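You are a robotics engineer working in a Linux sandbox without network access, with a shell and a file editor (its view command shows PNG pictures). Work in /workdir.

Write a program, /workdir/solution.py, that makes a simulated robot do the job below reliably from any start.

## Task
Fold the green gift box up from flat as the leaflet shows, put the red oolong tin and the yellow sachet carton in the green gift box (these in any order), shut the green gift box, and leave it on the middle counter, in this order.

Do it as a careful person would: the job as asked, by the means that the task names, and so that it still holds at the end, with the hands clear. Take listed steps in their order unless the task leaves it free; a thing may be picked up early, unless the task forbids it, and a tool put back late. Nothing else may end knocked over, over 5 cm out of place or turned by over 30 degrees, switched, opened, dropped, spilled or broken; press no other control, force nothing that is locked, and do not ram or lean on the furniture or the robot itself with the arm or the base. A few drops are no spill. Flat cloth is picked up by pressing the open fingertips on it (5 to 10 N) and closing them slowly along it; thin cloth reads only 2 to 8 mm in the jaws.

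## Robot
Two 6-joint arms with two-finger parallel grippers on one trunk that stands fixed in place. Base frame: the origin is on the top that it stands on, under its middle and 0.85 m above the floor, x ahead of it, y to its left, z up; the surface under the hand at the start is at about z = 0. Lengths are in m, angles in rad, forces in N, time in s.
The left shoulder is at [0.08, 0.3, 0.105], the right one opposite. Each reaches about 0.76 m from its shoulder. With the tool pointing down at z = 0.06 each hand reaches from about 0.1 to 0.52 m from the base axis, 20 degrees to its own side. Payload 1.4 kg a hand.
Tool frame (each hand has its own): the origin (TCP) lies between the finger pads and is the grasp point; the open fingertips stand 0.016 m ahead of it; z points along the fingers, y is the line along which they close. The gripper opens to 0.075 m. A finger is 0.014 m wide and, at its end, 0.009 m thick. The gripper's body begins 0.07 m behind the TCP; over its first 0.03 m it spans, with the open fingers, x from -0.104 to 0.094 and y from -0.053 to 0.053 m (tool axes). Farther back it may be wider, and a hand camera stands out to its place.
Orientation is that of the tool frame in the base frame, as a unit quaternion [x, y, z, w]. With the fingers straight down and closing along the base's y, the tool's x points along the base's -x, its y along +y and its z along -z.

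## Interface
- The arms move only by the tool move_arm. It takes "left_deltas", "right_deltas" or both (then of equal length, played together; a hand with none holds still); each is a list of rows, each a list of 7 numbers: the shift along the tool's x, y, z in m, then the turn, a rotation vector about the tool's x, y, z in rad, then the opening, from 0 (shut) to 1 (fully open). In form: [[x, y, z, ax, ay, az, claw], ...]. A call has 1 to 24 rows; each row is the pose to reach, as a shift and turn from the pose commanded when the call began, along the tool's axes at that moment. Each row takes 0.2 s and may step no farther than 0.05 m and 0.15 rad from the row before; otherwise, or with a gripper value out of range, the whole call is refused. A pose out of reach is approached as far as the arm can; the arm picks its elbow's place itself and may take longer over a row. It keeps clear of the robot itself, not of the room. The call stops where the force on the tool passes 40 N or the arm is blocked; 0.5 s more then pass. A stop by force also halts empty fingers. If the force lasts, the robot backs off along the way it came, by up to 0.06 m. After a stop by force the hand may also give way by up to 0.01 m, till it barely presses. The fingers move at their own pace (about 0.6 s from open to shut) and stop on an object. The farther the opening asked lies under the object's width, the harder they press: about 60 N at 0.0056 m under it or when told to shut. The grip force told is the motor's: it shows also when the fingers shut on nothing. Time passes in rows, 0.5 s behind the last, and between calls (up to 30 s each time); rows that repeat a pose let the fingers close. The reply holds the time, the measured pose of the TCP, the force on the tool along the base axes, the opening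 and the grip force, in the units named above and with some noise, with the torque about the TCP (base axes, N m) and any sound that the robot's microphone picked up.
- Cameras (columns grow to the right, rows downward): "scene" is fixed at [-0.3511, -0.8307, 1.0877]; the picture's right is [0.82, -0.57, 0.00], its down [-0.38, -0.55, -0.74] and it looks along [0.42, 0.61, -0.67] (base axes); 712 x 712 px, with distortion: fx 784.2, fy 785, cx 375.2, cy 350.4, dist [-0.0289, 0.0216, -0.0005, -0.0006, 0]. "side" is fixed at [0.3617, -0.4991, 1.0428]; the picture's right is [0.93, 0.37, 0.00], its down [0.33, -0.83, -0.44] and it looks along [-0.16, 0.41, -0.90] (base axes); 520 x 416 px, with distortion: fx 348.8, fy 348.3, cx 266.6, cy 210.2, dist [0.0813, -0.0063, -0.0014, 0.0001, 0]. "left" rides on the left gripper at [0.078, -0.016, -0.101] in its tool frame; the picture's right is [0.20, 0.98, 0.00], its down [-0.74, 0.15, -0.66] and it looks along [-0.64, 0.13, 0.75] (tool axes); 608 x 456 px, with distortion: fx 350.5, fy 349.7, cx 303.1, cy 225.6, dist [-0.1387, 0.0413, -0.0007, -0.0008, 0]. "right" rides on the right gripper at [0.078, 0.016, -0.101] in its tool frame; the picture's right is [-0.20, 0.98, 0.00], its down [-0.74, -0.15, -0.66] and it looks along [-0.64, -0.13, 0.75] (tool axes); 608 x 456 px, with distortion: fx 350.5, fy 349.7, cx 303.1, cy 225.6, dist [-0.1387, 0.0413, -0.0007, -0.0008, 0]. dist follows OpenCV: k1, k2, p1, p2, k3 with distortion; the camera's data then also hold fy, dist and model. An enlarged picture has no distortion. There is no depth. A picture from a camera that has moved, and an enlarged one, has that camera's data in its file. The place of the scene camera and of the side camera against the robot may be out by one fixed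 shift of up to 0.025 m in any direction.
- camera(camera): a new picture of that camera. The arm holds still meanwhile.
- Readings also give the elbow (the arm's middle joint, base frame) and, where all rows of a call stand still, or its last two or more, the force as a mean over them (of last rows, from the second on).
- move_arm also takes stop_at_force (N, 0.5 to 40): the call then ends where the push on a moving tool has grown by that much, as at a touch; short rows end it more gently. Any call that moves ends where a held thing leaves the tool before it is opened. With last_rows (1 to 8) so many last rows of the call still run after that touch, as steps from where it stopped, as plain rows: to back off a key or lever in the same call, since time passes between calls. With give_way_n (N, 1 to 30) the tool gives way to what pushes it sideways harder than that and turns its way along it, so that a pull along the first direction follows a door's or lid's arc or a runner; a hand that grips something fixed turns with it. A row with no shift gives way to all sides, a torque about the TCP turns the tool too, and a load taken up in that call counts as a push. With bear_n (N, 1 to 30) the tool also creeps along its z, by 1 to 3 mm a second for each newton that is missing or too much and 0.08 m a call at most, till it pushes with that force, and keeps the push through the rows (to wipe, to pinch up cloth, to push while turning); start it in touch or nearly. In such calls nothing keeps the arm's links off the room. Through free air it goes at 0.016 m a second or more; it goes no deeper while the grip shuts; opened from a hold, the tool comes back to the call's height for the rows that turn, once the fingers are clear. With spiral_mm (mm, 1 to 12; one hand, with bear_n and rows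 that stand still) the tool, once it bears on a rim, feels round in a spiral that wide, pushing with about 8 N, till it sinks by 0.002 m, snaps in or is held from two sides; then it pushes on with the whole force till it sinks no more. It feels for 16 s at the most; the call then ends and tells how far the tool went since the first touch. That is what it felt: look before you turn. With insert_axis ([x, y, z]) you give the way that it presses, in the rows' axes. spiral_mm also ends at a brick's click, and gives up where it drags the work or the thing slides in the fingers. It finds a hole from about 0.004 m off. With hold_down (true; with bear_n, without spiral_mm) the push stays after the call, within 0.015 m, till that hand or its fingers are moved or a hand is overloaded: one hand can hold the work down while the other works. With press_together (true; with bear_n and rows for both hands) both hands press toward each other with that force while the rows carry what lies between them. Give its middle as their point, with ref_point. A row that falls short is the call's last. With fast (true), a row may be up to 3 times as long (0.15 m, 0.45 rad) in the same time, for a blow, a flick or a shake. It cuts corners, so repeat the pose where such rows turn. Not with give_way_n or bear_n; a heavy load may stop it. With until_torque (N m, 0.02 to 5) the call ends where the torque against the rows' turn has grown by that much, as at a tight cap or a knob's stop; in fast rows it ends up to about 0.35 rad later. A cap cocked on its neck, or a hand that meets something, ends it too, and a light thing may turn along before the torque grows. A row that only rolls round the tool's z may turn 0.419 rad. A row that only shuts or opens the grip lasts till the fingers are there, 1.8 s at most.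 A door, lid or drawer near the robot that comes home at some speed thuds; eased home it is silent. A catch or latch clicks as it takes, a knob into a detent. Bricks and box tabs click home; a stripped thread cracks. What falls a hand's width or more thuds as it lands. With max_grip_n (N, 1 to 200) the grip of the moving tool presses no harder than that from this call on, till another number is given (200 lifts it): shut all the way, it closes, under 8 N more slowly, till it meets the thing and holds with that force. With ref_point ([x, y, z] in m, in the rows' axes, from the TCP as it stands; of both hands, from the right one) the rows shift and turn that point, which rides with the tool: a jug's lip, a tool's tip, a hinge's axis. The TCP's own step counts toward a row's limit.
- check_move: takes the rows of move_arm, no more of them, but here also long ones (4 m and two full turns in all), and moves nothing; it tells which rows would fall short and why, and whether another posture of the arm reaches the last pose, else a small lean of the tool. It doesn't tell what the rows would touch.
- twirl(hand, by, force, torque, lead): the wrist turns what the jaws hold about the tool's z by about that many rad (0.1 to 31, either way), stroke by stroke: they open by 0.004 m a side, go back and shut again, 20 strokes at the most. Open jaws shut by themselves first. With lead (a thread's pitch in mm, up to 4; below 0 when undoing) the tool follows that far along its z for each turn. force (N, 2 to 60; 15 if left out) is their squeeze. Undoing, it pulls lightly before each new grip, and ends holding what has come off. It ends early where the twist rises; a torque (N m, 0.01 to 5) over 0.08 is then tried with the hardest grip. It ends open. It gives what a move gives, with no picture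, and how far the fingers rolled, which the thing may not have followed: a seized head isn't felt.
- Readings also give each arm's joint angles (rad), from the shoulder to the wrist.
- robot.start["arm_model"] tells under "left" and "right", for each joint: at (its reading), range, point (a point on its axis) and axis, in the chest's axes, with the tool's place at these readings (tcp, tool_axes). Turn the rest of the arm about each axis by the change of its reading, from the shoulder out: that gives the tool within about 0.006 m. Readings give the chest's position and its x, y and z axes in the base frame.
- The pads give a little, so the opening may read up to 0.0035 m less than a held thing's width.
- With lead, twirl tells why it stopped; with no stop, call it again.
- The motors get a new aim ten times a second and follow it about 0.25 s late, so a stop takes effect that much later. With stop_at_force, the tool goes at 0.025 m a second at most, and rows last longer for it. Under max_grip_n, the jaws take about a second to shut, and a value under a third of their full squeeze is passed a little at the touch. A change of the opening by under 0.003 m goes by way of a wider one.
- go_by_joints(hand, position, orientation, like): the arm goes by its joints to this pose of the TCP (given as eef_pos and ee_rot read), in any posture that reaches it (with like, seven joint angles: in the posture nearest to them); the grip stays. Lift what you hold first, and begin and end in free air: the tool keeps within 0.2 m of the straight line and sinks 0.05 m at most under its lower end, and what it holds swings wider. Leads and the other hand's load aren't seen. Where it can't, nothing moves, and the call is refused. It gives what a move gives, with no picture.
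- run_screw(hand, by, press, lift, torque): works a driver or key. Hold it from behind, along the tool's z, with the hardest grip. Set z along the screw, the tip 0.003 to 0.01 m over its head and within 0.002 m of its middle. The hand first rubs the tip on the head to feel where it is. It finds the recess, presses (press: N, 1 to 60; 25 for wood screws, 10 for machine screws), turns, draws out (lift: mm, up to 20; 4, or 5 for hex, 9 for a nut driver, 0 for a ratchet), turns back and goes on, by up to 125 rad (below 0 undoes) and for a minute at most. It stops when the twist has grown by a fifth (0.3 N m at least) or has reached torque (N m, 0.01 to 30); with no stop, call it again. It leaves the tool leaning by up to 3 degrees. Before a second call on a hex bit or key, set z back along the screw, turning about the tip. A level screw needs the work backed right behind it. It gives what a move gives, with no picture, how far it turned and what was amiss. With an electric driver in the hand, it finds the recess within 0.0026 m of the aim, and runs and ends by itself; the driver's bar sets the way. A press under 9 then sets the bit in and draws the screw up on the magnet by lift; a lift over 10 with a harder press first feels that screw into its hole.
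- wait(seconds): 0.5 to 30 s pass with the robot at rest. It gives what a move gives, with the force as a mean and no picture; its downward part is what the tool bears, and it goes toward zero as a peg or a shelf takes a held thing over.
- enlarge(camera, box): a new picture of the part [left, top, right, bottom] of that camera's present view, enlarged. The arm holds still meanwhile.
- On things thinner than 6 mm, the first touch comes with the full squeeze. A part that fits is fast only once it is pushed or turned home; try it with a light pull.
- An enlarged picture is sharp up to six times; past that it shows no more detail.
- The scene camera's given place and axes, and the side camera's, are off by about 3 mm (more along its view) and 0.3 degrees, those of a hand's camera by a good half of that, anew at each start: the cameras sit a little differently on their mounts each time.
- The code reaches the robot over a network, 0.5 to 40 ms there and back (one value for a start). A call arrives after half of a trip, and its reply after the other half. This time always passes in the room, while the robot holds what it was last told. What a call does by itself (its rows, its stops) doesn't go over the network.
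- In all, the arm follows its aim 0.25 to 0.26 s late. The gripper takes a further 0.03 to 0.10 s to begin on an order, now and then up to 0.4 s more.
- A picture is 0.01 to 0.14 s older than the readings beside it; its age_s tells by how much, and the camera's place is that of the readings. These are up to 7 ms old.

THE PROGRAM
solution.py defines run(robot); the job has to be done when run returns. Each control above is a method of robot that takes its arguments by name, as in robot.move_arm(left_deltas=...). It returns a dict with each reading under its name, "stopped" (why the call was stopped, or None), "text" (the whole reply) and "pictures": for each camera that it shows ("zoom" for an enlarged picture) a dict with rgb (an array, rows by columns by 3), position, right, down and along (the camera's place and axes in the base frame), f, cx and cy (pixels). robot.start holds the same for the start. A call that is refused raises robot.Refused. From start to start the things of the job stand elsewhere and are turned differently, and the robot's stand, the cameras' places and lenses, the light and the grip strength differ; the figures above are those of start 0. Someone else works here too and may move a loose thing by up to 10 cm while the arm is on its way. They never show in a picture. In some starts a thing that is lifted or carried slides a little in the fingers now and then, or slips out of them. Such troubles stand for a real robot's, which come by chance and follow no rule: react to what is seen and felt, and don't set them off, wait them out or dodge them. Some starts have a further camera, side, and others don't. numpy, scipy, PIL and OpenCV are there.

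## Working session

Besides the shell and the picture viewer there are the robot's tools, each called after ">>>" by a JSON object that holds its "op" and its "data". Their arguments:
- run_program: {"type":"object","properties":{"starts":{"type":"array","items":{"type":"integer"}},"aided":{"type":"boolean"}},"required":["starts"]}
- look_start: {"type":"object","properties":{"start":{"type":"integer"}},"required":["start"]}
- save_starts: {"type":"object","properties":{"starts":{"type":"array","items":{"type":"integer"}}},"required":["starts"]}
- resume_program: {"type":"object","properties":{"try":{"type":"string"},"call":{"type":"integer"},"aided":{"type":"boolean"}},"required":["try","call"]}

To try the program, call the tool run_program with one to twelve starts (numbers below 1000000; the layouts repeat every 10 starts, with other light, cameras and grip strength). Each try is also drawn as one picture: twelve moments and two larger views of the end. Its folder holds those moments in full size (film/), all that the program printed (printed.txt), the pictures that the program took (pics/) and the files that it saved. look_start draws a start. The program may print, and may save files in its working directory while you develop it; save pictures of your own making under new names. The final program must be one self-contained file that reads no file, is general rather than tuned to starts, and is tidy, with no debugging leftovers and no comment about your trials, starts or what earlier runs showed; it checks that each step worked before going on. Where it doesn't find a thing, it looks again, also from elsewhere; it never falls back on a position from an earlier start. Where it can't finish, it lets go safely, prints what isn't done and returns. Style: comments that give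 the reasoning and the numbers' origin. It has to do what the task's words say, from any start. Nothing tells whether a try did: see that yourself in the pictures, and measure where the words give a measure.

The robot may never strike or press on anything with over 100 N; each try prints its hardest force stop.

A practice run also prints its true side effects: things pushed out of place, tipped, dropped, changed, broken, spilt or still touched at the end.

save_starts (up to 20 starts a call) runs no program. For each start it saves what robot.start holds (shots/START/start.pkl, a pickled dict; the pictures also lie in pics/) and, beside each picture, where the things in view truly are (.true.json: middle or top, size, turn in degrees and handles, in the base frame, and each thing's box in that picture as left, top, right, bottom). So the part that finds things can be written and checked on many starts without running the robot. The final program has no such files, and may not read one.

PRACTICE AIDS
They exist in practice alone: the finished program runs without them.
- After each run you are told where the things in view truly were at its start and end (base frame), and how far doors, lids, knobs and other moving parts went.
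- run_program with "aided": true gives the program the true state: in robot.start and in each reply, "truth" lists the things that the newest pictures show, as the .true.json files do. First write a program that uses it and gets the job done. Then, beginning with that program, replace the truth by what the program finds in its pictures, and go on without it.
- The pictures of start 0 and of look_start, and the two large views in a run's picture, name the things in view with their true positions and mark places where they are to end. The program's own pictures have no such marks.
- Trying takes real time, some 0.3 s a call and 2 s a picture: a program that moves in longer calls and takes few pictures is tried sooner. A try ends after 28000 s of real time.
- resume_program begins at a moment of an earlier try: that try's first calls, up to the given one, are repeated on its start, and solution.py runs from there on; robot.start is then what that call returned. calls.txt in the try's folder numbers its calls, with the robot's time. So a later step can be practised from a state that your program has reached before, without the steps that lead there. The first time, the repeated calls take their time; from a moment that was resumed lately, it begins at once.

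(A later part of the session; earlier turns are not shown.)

```bash
cd /workdir; ls; ls src dev; wc -l src/* dev/*.py | tail -70
```

```text
__pycache__
bak
dev
pics
runs
shots
solution.py
src
start0
dev:
all.py
b.sh
body1.py
body2.pkl
body2.py
box.py
cal.pkl
cal.py
cal2.py
cal3.py
cal4.py
cal5.py
caldata.pkl
clr.py
des.py
dry.py
e12.py
e13.py
e14.py
e15.py
e16.py
e17.py
e18.py
e19.py
e20.py
e21.py
e22.py
e23.py
e24.py
e25.py
e26.py
e27.py
e28.py
e29.py
e30.py
e31.py
e32.py
e33.py
e34.py
e35.py
e36.py
e37.py
e38.py
e39.py
e40.py
e41.py
e42.py
e43.py
e44.py
e45.py
fit0.py
kin.py
last.sh
lib0.py
lib1.py
lib2.py
lib3.py
mont.py
off.py
old
prim.py
self2.pkl
t.py
t2.py
undef.py
viz.py

src:
a_geometry.py
b_arm.py
c_vision.py
   254 src/a_geometry.py
   137 src/b_arm.py
   436 src/c_vision.py
    12 dev/all.py
    24 dev/body1.py
    17 dev/body2.py
   132 dev/box.py
    28 dev/cal.py
    38 dev/cal2.py
    18 dev/cal3.py
    26 dev/cal4.py
    20 dev/cal5.py
    53 dev/clr.py
    38 dev/des.py
    35 dev/dry.py
    11 dev/e12.py
    13 dev/e13.py
    11 dev/e14.py
    15 dev/e15.py
    10 dev/e16.py
    12 dev/e17.py
    13 dev/e18.py
    21 dev/e19.py
    15 dev/e20.py
     4 dev/e21.py
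    11 dev/e22.py
     5 dev/e23.py
     3 dev/e24.py
    17 dev/e25.py
    15 dev/e26.py
     4 dev/e27.py
     3 dev/e28.py
     3 dev/e29.py
     4 dev/e30.py
     5 dev/e31.py
     3 dev/e32.py
     6 dev/e33.py
     3 dev/e34.py
     5 dev/e35.py
     8 dev/e36.py
    14 dev/e37.py
     6 dev/e38.py
     5 dev/e39.py
     4 dev/e40.py
     5 dev/e41.py
     4 dev/e42.py
     3 dev/e43.py
     7 dev/e44.py
     3 dev/e45.py
    53 dev/fit0.py
    26 dev/kin.py
   109 dev/lib0.py
   116 dev/lib1.py
    74 dev/lib2.py
    88 dev/lib3.py
    17 dev/mont.py
    33 dev/off.py
   565 dev/prim.py
     9 dev/t.py
     5 dev/t2.py
     8 dev/undef.py
    28 dev/viz.py
  2670 total
```

```bash
cd /workdir; cat src/a_geometry.py; cat src/b_arm.py
```

```text
"""Folds the green gift box, packs the red tin and the yellow carton, and shuts the box.

Lengths are in mm, forces in N, angles in degrees (joint angles in rad); poses are 4 x 4 matrices.

The program keeps a model of the box (its pose and sixteen creases) and fits it to pictures after
every step. The same fit calibrates the cameras and the arms, whose readings alone are several
degrees off. What the model shows decides the next step, so a step that failed is done again.
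"""
import itertools
import re

import cv2
import numpy as np
from scipy.spatial.transform import Rotation


class Trouble(Exception):
    """A step did not go as meant: let go, look, and decide anew."""


# ---------------------------------------------------------------------------------- geometry

X, Y, Z = np.eye(3)
NIL = np.zeros(3)
HANDS = ('left', 'right')
SIGN = {'left': 1, 'right': -1}
OTHER = {'left': 'right', 'right': 'left'}
norm = np.linalg.norm


def unit(v):
    return np.asarray(v, float) / norm(v)


def heading(azimuth):
    return np.array([np.cos(np.radians(azimuth)), np.sin(np.radians(azimuth)), 0])


def bearing(v):
    return np.degrees(np.arctan2(v[1], v[0]))


def wrap(angle):
    return (angle + 180) % 360 - 180


def spin(vector):
    """Rotation matrix of a rotation vector in degrees."""
    return cv2.Rodrigues(np.radians(np.asarray(vector, float)))[0]


def turn(axis, angle):
    return spin(unit(axis) * angle)


def rotvec(R):
    return np.degrees(cv2.Rodrigues(np.ascontiguousarray(R))[0][:, 0])


def pose(p=NIL, R=np.eye(3)):
    T = np.eye(4)
    T[:3, :3], T[:3, 3] = R, p
    return T


def up(z):
    return pose([0, 0, z])


def flat(x, y, yaw):
    return pose([x, y, 0], turn(Z, yaw))


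def about(point, vector):
    R = spin(vector)
    return pose(point - R @ point, R)


def inv(T):
    return pose(-T[:3, :3].T @ T[:3, 3], T[:3, :3].T)


def apply(T, points):
    return np.asarray(points, float) @ T[:3, :3].T + T[:3, 3]


def mix(A, B, share):
    """The pose that share of the way from A to B."""
    return pose(A[:3, 3] + share * (B[:3, 3] - A[:3, 3]), A[:3, :3] @ spin(share * rotvec(A[:3, :3].T @ B[:3, :3])))


def gap(A, B):
    """Distance and angle between two poses."""
    return norm(A[:3, 3] - B[:3, 3]), norm(rotvec(A[:3, :3].T @ B[:3, :3]))


def blend(x, table):
    """Row of a table, interpolated at x in its first column."""
    columns = np.array(table, float).T
    return [np.interp(x, columns[0], column) for column in columns[1:]]


# ---------------------------------------------------------------------------------- the box
# The box's frame lies under the middle of its floor: x (called u) towards the lid, y (v) to the
# left. Panels are outlined where they lie in the flat blank; sizes are measured from pictures of it.
# A crease reads 0 when flat and 90 when the box is finished.

CARD = 3.0
HALF_DEPTH, HALF_WIDTH, HEIGHT = 51.4, 83.3, 61.1
LID_FOOT, LID_END, TUCK_END = 112.5, 212.1, 266.0
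EAR_FOOT, WING_FOOT = 80.0, 72.3
OUTER_END, TOP_END, INNER_END = 144.3, 151.0, 209.5
LETTER = {1: 'L', -1: 'R'}


def _panels():
    """name: (parent, a point on the crease, outline)"""
    def both(half):
        return half + [(u, -v) for u, v in half[::-1]]

    def strip(u0, u1, v):
        return both([(u0, v), (u1, v)])

    notch = [(11 * np.cos(a) - LID_FOOT, 11 * np.sin(a)) for a in np.radians([15, 45, 70, 90])]
    tuck = [(LID_END, 67), (246, 67), (253.7, 65.5), (260.1, 61.1), (264.5, 54.7), (TUCK_END, 47)]
    ear = [(54.5, EAR_FOOT), (54.5, 123), (58.5, 127.3), (93.5, 127.3), (108, 103), (109.7, EAR_FOOT)]
    wing = [(114, WING_FOOT), (118, 87), (127, 100), (140, 112), (155.5, 122.5), (185.5, 122.5), (204, WING_FOOT)]
    outer = [(-52, HALF_WIDTH), (-52, OUTER_END), (52, OUTER_END), (52, HALF_WIDTH)]
    top = [(-48.5, OUTER_END), (-48.5, TOP_END), (48.5, TOP_END), (48.5, OUTER_END)]
    inner = [(-48.2, TOP_END), (-45, INNER_END), (-10, INNER_END), (-8, 212.5), (8, 212.5), (10, INNER_END),
             (45, INNER_END), (48.2, TOP_END)]
    panels = {'floor': (None, None, strip(-HALF_DEPTH, HALF_DEPTH, HALF_WIDTH)),
              'front': ('floor', (-HALF_DEPTH, 0), both(notch + [(-LID_FOOT, EAR_FOOT), (-HALF_DEPTH, EAR_FOOT)])),
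              'back': ('floor', (HALF_DEPTH, 0), strip(HALF_DEPTH, LID_FOOT, EAR_FOOT)),
              'lid': ('back', (LID_FOOT, 0), strip(LID_FOOT, LID_END, WING_FOOT)),
              'tuck': ('lid', (LID_END, 0), both(tuck))}
    for s, k in LETTER.items():
        for name, parent, v, outline in (('front ear', 'front', EAR_FOOT, [(-u, v) for u, v in ear]),
                                         ('back ear', 'back', EAR_FOOT, ear), ('wing', 'lid', WING_FOOT, wing),
                                         ('outer', 'floor', HALF_WIDTH, outer), ('top', 'outer' + k, OUTER_END, top),
                                         ('inner', 'top' + k, TOP_END, inner)):
            panels[name + k] = (parent, (0, s * v), [(u, s * w) for u, w in outline])
    return panels


PANELS = _panels()
NAMES = list(PANELS)
CREASES = NAMES[1:]


def _hinge(name):
    """A point on the crease (at mid-thickness), its axis, and the way from it to the panel's free end."""
    point = np.array([*PANELS[name][1], CARD / 2])
    out = np.sign([point[0], point[1], 0])
    return point, np.cross(out, Z), out


def _twist(point, axis):
    A = np.zeros((4, 4))
    A[:3, :3] = np.cross(np.eye(3), axis)
    A[:3, 3] = np.cross(point, axis)
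    return A


def _hangs_on(panel, crease):
    return panel is not None and (panel == crease or _hangs_on(PANELS[panel][0], crease))


HINGE = {name: _hinge(name) for name in CREASES}
TWIST = {name: _twist(*HINGE[name][:2]) for name in CREASES}
HANGS_ON = np.array([[_hangs_on(panel, crease) for crease in CREASES] for panel in NAMES])


def fold(angles, box=np.eye(4)):
    """Pose of every panel. Creases not named are flat; angles may be arrays, for many boxes at once."""
    poses = {'floor': box}
    for name in CREASES:
        a, A = np.radians(angles.get(name, 0))[..., None, None], TWIST[name]
        poses[name] = poses[PANELS[name][0]] @ (np.eye(4) + np.sin(a) * A + (1 - np.cos(a)) * (A @ A))
    return poses


def _map():
    """Which panel lies where in the blank, four cells to the mm, with 80 mm of margin."""
    cells = np.full((620 * 4, 560 * 4), 255, np.uint8)
    for i, name in enumerate(NAMES):
        corners = (np.array(PANELS[name][2]) + [200, 310]) * 4 - .5
        cv2.fillPoly(cells, [np.round(corners * 16).astype(np.int32)], i, shift=4)
    return cells


PANEL_MAP = _map()
OUTSIDE = np.array([cv2.distanceTransform((PANEL_MAP[2::4, 2::4] != i).astype(np.uint8), cv2.DIST_L2, 5)
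                    for i in range(len(NAMES))])


def lookup(cells, u, v, per_mm=1):
    rows = np.clip((v + 310) * per_mm, 0, cells.shape[0] - 1).astype(int)
    return cells[rows, np.clip((u + 200) * per_mm, 0, cells.shape[1] - 1).astype(int)]


def cast(poses, eye, rays, names=NAMES):
    """What each ray meets first: distance, panel number (-1: none), and whether it is a face, not a cut edge."""
    far, who, face = np.full(len(rays), np.inf), np.full(len(rays), -1), np.zeros(len(rays), bool)
    for name in names:
        i, start, way = NAMES.index(name), apply(inv(poses[name]), eye), rays @ poses[name][:3, :3]
        for z, out in ((CARD, 1), (0, -1)):
            t = (z - start[2]) / np.where(abs(way[:, 2]) < 1e-9, 1e-9, way[:, 2])
            near = np.flatnonzero((t > 0) & (t < far))
            near = near[lookup(PANEL_MAP, start[0] + t[near] * way[near, 0], start[1] + t[near] * way[near, 1], 4) == i]
            far[near], who[near], face[near] = t[near], i, (start[2] - z) * out > 0
    return far, who, face


RIM_STEP = 3.0


def _rims():
    """Points along the cut edges: panel number, place, and the way out of the panel."""
    rows = []
    for i, name in enumerate(NAMES):
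        outline = np.array(PANELS[name][2], float)
        for a, b in zip(outline, np.roll(outline, -1, 0)):
            count = int(norm(b - a) / RIM_STEP) - 1
            for share in (np.arange(count) + 1) / (count + 1):
                p, along = a + share * (b - a), unit(b - a)
                for out in ([-along[1], along[0]], [along[1], -along[0]]):
                    if lookup(PANEL_MAP, *(p + .8 * np.array(out)), 4) == 255:
                        rows.append([i, *p, CARD / 2, *out, 0])
    rows = np.array(rows)
    return rows[:, 0].astype(int), rows[:, 1:4], rows[:, 4:]


RIM_PANEL, RIM_POINT, RIM_OUT = _rims()


def _hull(name):
    """Sixteen corners round the panel, for drawing it."""
    corners = list(cv2.convexHull(np.float32(PANELS[name][2]))[:, 0])
    while len(corners) < 16:
        i = int(np.argmax([norm(corners[k] - corners[k - 1]) for k in range(len(corners))]))
        corners.insert(i, (corners[i] + corners[i - 1]) / 2)
    return np.c_[corners, np.full(16, CARD / 2), np.ones(16)]


HULL = {name: _hull(name) for name in NAMES}


def outlines(poses, names=NAMES):
    """Corners of these panels in the room: boxes x panels x corners x 3."""
    parts = [HULL[name] @ np.swapaxes(poses[name].reshape(-1, 4, 4), 1, 2) for name in names]
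    return np.stack(np.broadcast_arrays(*parts), 1)[..., :3]


# ---------------------------------------------------------------------------------- the arms
# Link lengths and ranges are those of robot.start["arm_model"], with the right arm's sense of turning.

FOOT = {'left': np.array([60., 300, 105]), 'right': np.array([60., -300, 105])}
UPPER_ARM, FOREARM, ELBOW_BEND, WRIST = 264., 252.3, .2403, 74.
HAND = np.array([43.9, 0, 166.4])
LOW = np.array([-2.58, -1.5359, .0349, -1.5359, -1.5359, -2.0595])
HIGH = np.array([2.58, 2.0595, 3.0543, 1.5359, 1.5359, 2.0595])
TIP = np.array([0, 0, 16.])

# How far each joint trails its command by friction (rad), and how far it gives way beyond that
# (rad per N m): from the joint readings in free air and while pressing on the counter.
SLACK = np.radians([.35, .2, .35, 1.35, .52, .48])
GIVE = 1 / np.array([200, 400, 280, 14, 15, 10.])

# What is calibrated for an arm, as (expected value, spread): six joint offsets, the sag of joints
# 2 to 5 in degrees per N m, shift and tilt of its foot, shift and turn of its camera.
ARM_GUESS = np.array([0, 0, .7, 0, 0, 0] + [.07, .05, .7, .7] + [0, 0, 0, -.1, -.6] + [-1.4, .6, -1.3, 0, 0, 0])
ARM_SPREAD = np.array([1, 1, 1, 3, 3, 3] + [.05, .05, .3, .3] + [12, 6, 4, .3, .5] + [1.5, 1.5, 1.5, .2, .2, .2])


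def swivel(axis, angle):
    """Rotation matrices about a coordinate axis (0, 1, 2), for an angle or an array of them, in rad."""
    R = np.zeros(np.shape(angle) + (3, 3))
    i, j = (axis + 1) % 3, (axis + 2) % 3
    R[..., axis, axis], R[..., j, i], R[..., i, j] = 1, np.sin(angle), -np.sin(angle)
    R[..., i, i] = R[..., j, j] = np.cos(angle)
    return R


def links(hand, q):
    """Shoulder, elbow, wrist and hand joint, and the frames of the foot, the wrist and the tool."""
    q = np.asarray(q).T
    base = swivel(2, q[0])
    shoulder = FOOT[hand] + 20 * base[..., 0]
    elbow = shoulder + UPPER_ARM * (base @ swivel(1, q[1]))[..., 2]
    wrist = elbow + FOREARM * (base @ swivel(1, q[1] + q[2] - ELBOW_BEND))[..., 2]
    pitched = base @ swivel(1, q[1] + q[2] + q[3])
    return shoulder, elbow, wrist, wrist + WRIST * pitched[..., 2], base, pitched, pitched @ swivel(0, q[4]) @ swivel(2, q[5])


def forward(hand, q):
    *_, knuckle, _, _, R = links(hand, q)
    return pose(knuckle + R @ HAND, R)


def inverse(hand, T):
    """Joint angles for a tool pose, and how far (rad) they are from the nearest limit."""
    R = T[:3, :3]
    knuckle = T[:3, 3] - R @ HAND - FOOT[hand]
    base = np.arctan2(knuckle[1], knuckle[0])
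    M = swivel(2, -base) @ R
    pitch = np.arctan2(M[0, 2], M[2, 2]) % (2 * np.pi)
    r, z = np.hypot(*knuckle[:2]) - 20 - WRIST * np.sin(pitch), knuckle[2] - WRIST * np.cos(pitch)
    stretch = (r * r + z * z - UPPER_ARM ** 2 - FOREARM ** 2) / (2 * UPPER_ARM * FOREARM)
    bend = np.arccos(np.clip(stretch, -1, 1))
    lean = np.arctan2(r, z) - np.arctan2(FOREARM * np.sin(bend), UPPER_ARM + FOREARM * np.cos(bend))
    q = np.array([base, lean, bend + ELBOW_BEND, pitch - lean - bend - ELBOW_BEND,
                  -np.arcsin(np.clip(M[1, 2], -1, 1)), np.arctan2(M[1, 0], M[1, 1])])
    return q, min(np.min(q - LOW), np.min(HIGH - q), (.97 - stretch) * 4)


def torques(hand, q, force=NIL):
    """Joint torques (N m) of the links' own weight, and those that exert a force with the fingertips."""
    shoulder, elbow, wrist, knuckle, base, pitched, R = links(hand, q)
    axes = np.array([Z, base[:, 1], base[:, 1], base[:, 1], pitched[:, 0], R[:, 2]])
    joints = np.array([FOOT[hand], shoulder, elbow, wrist, knuckle, knuckle])
    centres = np.array([(shoulder + elbow) / 2, (elbow + wrist) / 2, (wrist + knuckle) / 2, knuckle, knuckle + 70 * R[:, 2]])
    carried = np.triu(np.ones((6, 6)))[:, 1:] * [1.2, 1., .5, .4, .8] * 9.81    # rough link masses in kg
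    moment = carried @ centres - carried.sum(1)[:, None] * joints
    weight = moment[:, 0] * axes[:, 1] - moment[:, 1] * axes[:, 0]
    return weight / 1e3, np.sum(axes * ((knuckle + R @ (HAND + TIP) - joints) @ np.cross(np.eye(3), force)), 1) / 1e3


def flex(calibration):
    return np.radians(np.r_[0, calibration[6:10], 0])


def offsets(hand, calibration, q):
    """True joint angles less those read."""
    return np.radians(calibration[:6]) + flex(calibration) * torques(hand, q)[0]


def footing(hand, calibration):
    return pose(calibration[10:13]) @ about(FOOT[hand], [*calibration[13:15], 0])


def true_tool(hand, calibration, q):
    return footing(hand, calibration) @ forward(hand, q + offsets(hand, calibration, q))


def aimed(azimuth, tilt, camera, side=1):
    """Tool orientation: upright with its camera towards one azimuth, then tilted so that the fingers
    point towards another. side = -1 mirrors it."""
    x = heading(side * camera)
    return turn(np.cross(heading(side * azimuth), Z), tilt) @ np.c_[x, np.cross(-Z, x), -Z]


def at(point, R, anchor=TIP):
    """The tool pose that brings a point of the tool (the middle of the fingertips) to this point."""
    return pose(np.asarray(point, float) - R @ anchor, R)


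def _hand_balls():
    """Balls (x, y, z, radius) that fill a finger, a blade that widens away from the camera, and the hand."""
    finger = [(x, r, 16 - behind, r + 1)
              for behind, r, width, count in ((4, 4, 3, 2), (13, 4, 8, 2), (24, 4.5, 19, 3), (37, 7, 30, 3),
                                              (52, 9, 45, 4), (68, 11, 77, 5))
              for x in np.linspace(-width, 7 - r, count)]
    palm = [(x, y, -79, 15) for x in np.linspace(-90, -4, 5) for y in (-35, -12, 12, 35)]
    palm += [(-44, 0, -112, 34), (-44, 0, -140, 34), (80, 0, -114, 30), (15, 0, -115, 16), (42, 0, -115, 16)]
    return np.array(finger, float), np.array(palm, float)


FINGER, PALM = _hand_balls()
RADII = np.r_[FINGER[:, 3], FINGER[:, 3], PALM[:, 3], 35, 44, 62, [38] * 10, [48] * 2]
IN_FINGERS, IN_HAND = 2 * len(FINGER), 2 * len(FINGER) + len(PALM)
POST = np.array([[16., 0, 60], [-116, 0, 400]])    # the rod of the robot's head, between the arms


def fingers(width):
    one = FINGER[:, :3] + [0, width / 2, 0]
    return np.r_[one, one * [1, -1, 1]]


def balls(hand, q, width):
    """Middles of the balls that stand for hand and arm (see RADII), for each row of joint angles."""
    q = np.atleast_2d(q)
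    shoulder, elbow, wrist, knuckle, base, pitched, R = links(hand, q)
    shares = np.linspace(.2, 1, 5)
    arm = [knuckle, knuckle - 62 * pitched[..., 0], wrist + base @ swivel(1, q[:, 1] + q[:, 2]) @ [14, 0, 4]]
    arm += [wrist + f * (elbow - wrist) for f in shares] + [elbow + f * (shoulder - elbow) for f in shares]
    arm += [0 * shoulder + FOOT[hand] - z * Z for z in (35, 70)]
    own = np.r_[fingers(width), PALM[:, :3]] + HAND
    return np.concatenate([knuckle[:, None] + own @ np.swapaxes(R, 1, 2), np.stack(arm, 1)], 1)
```

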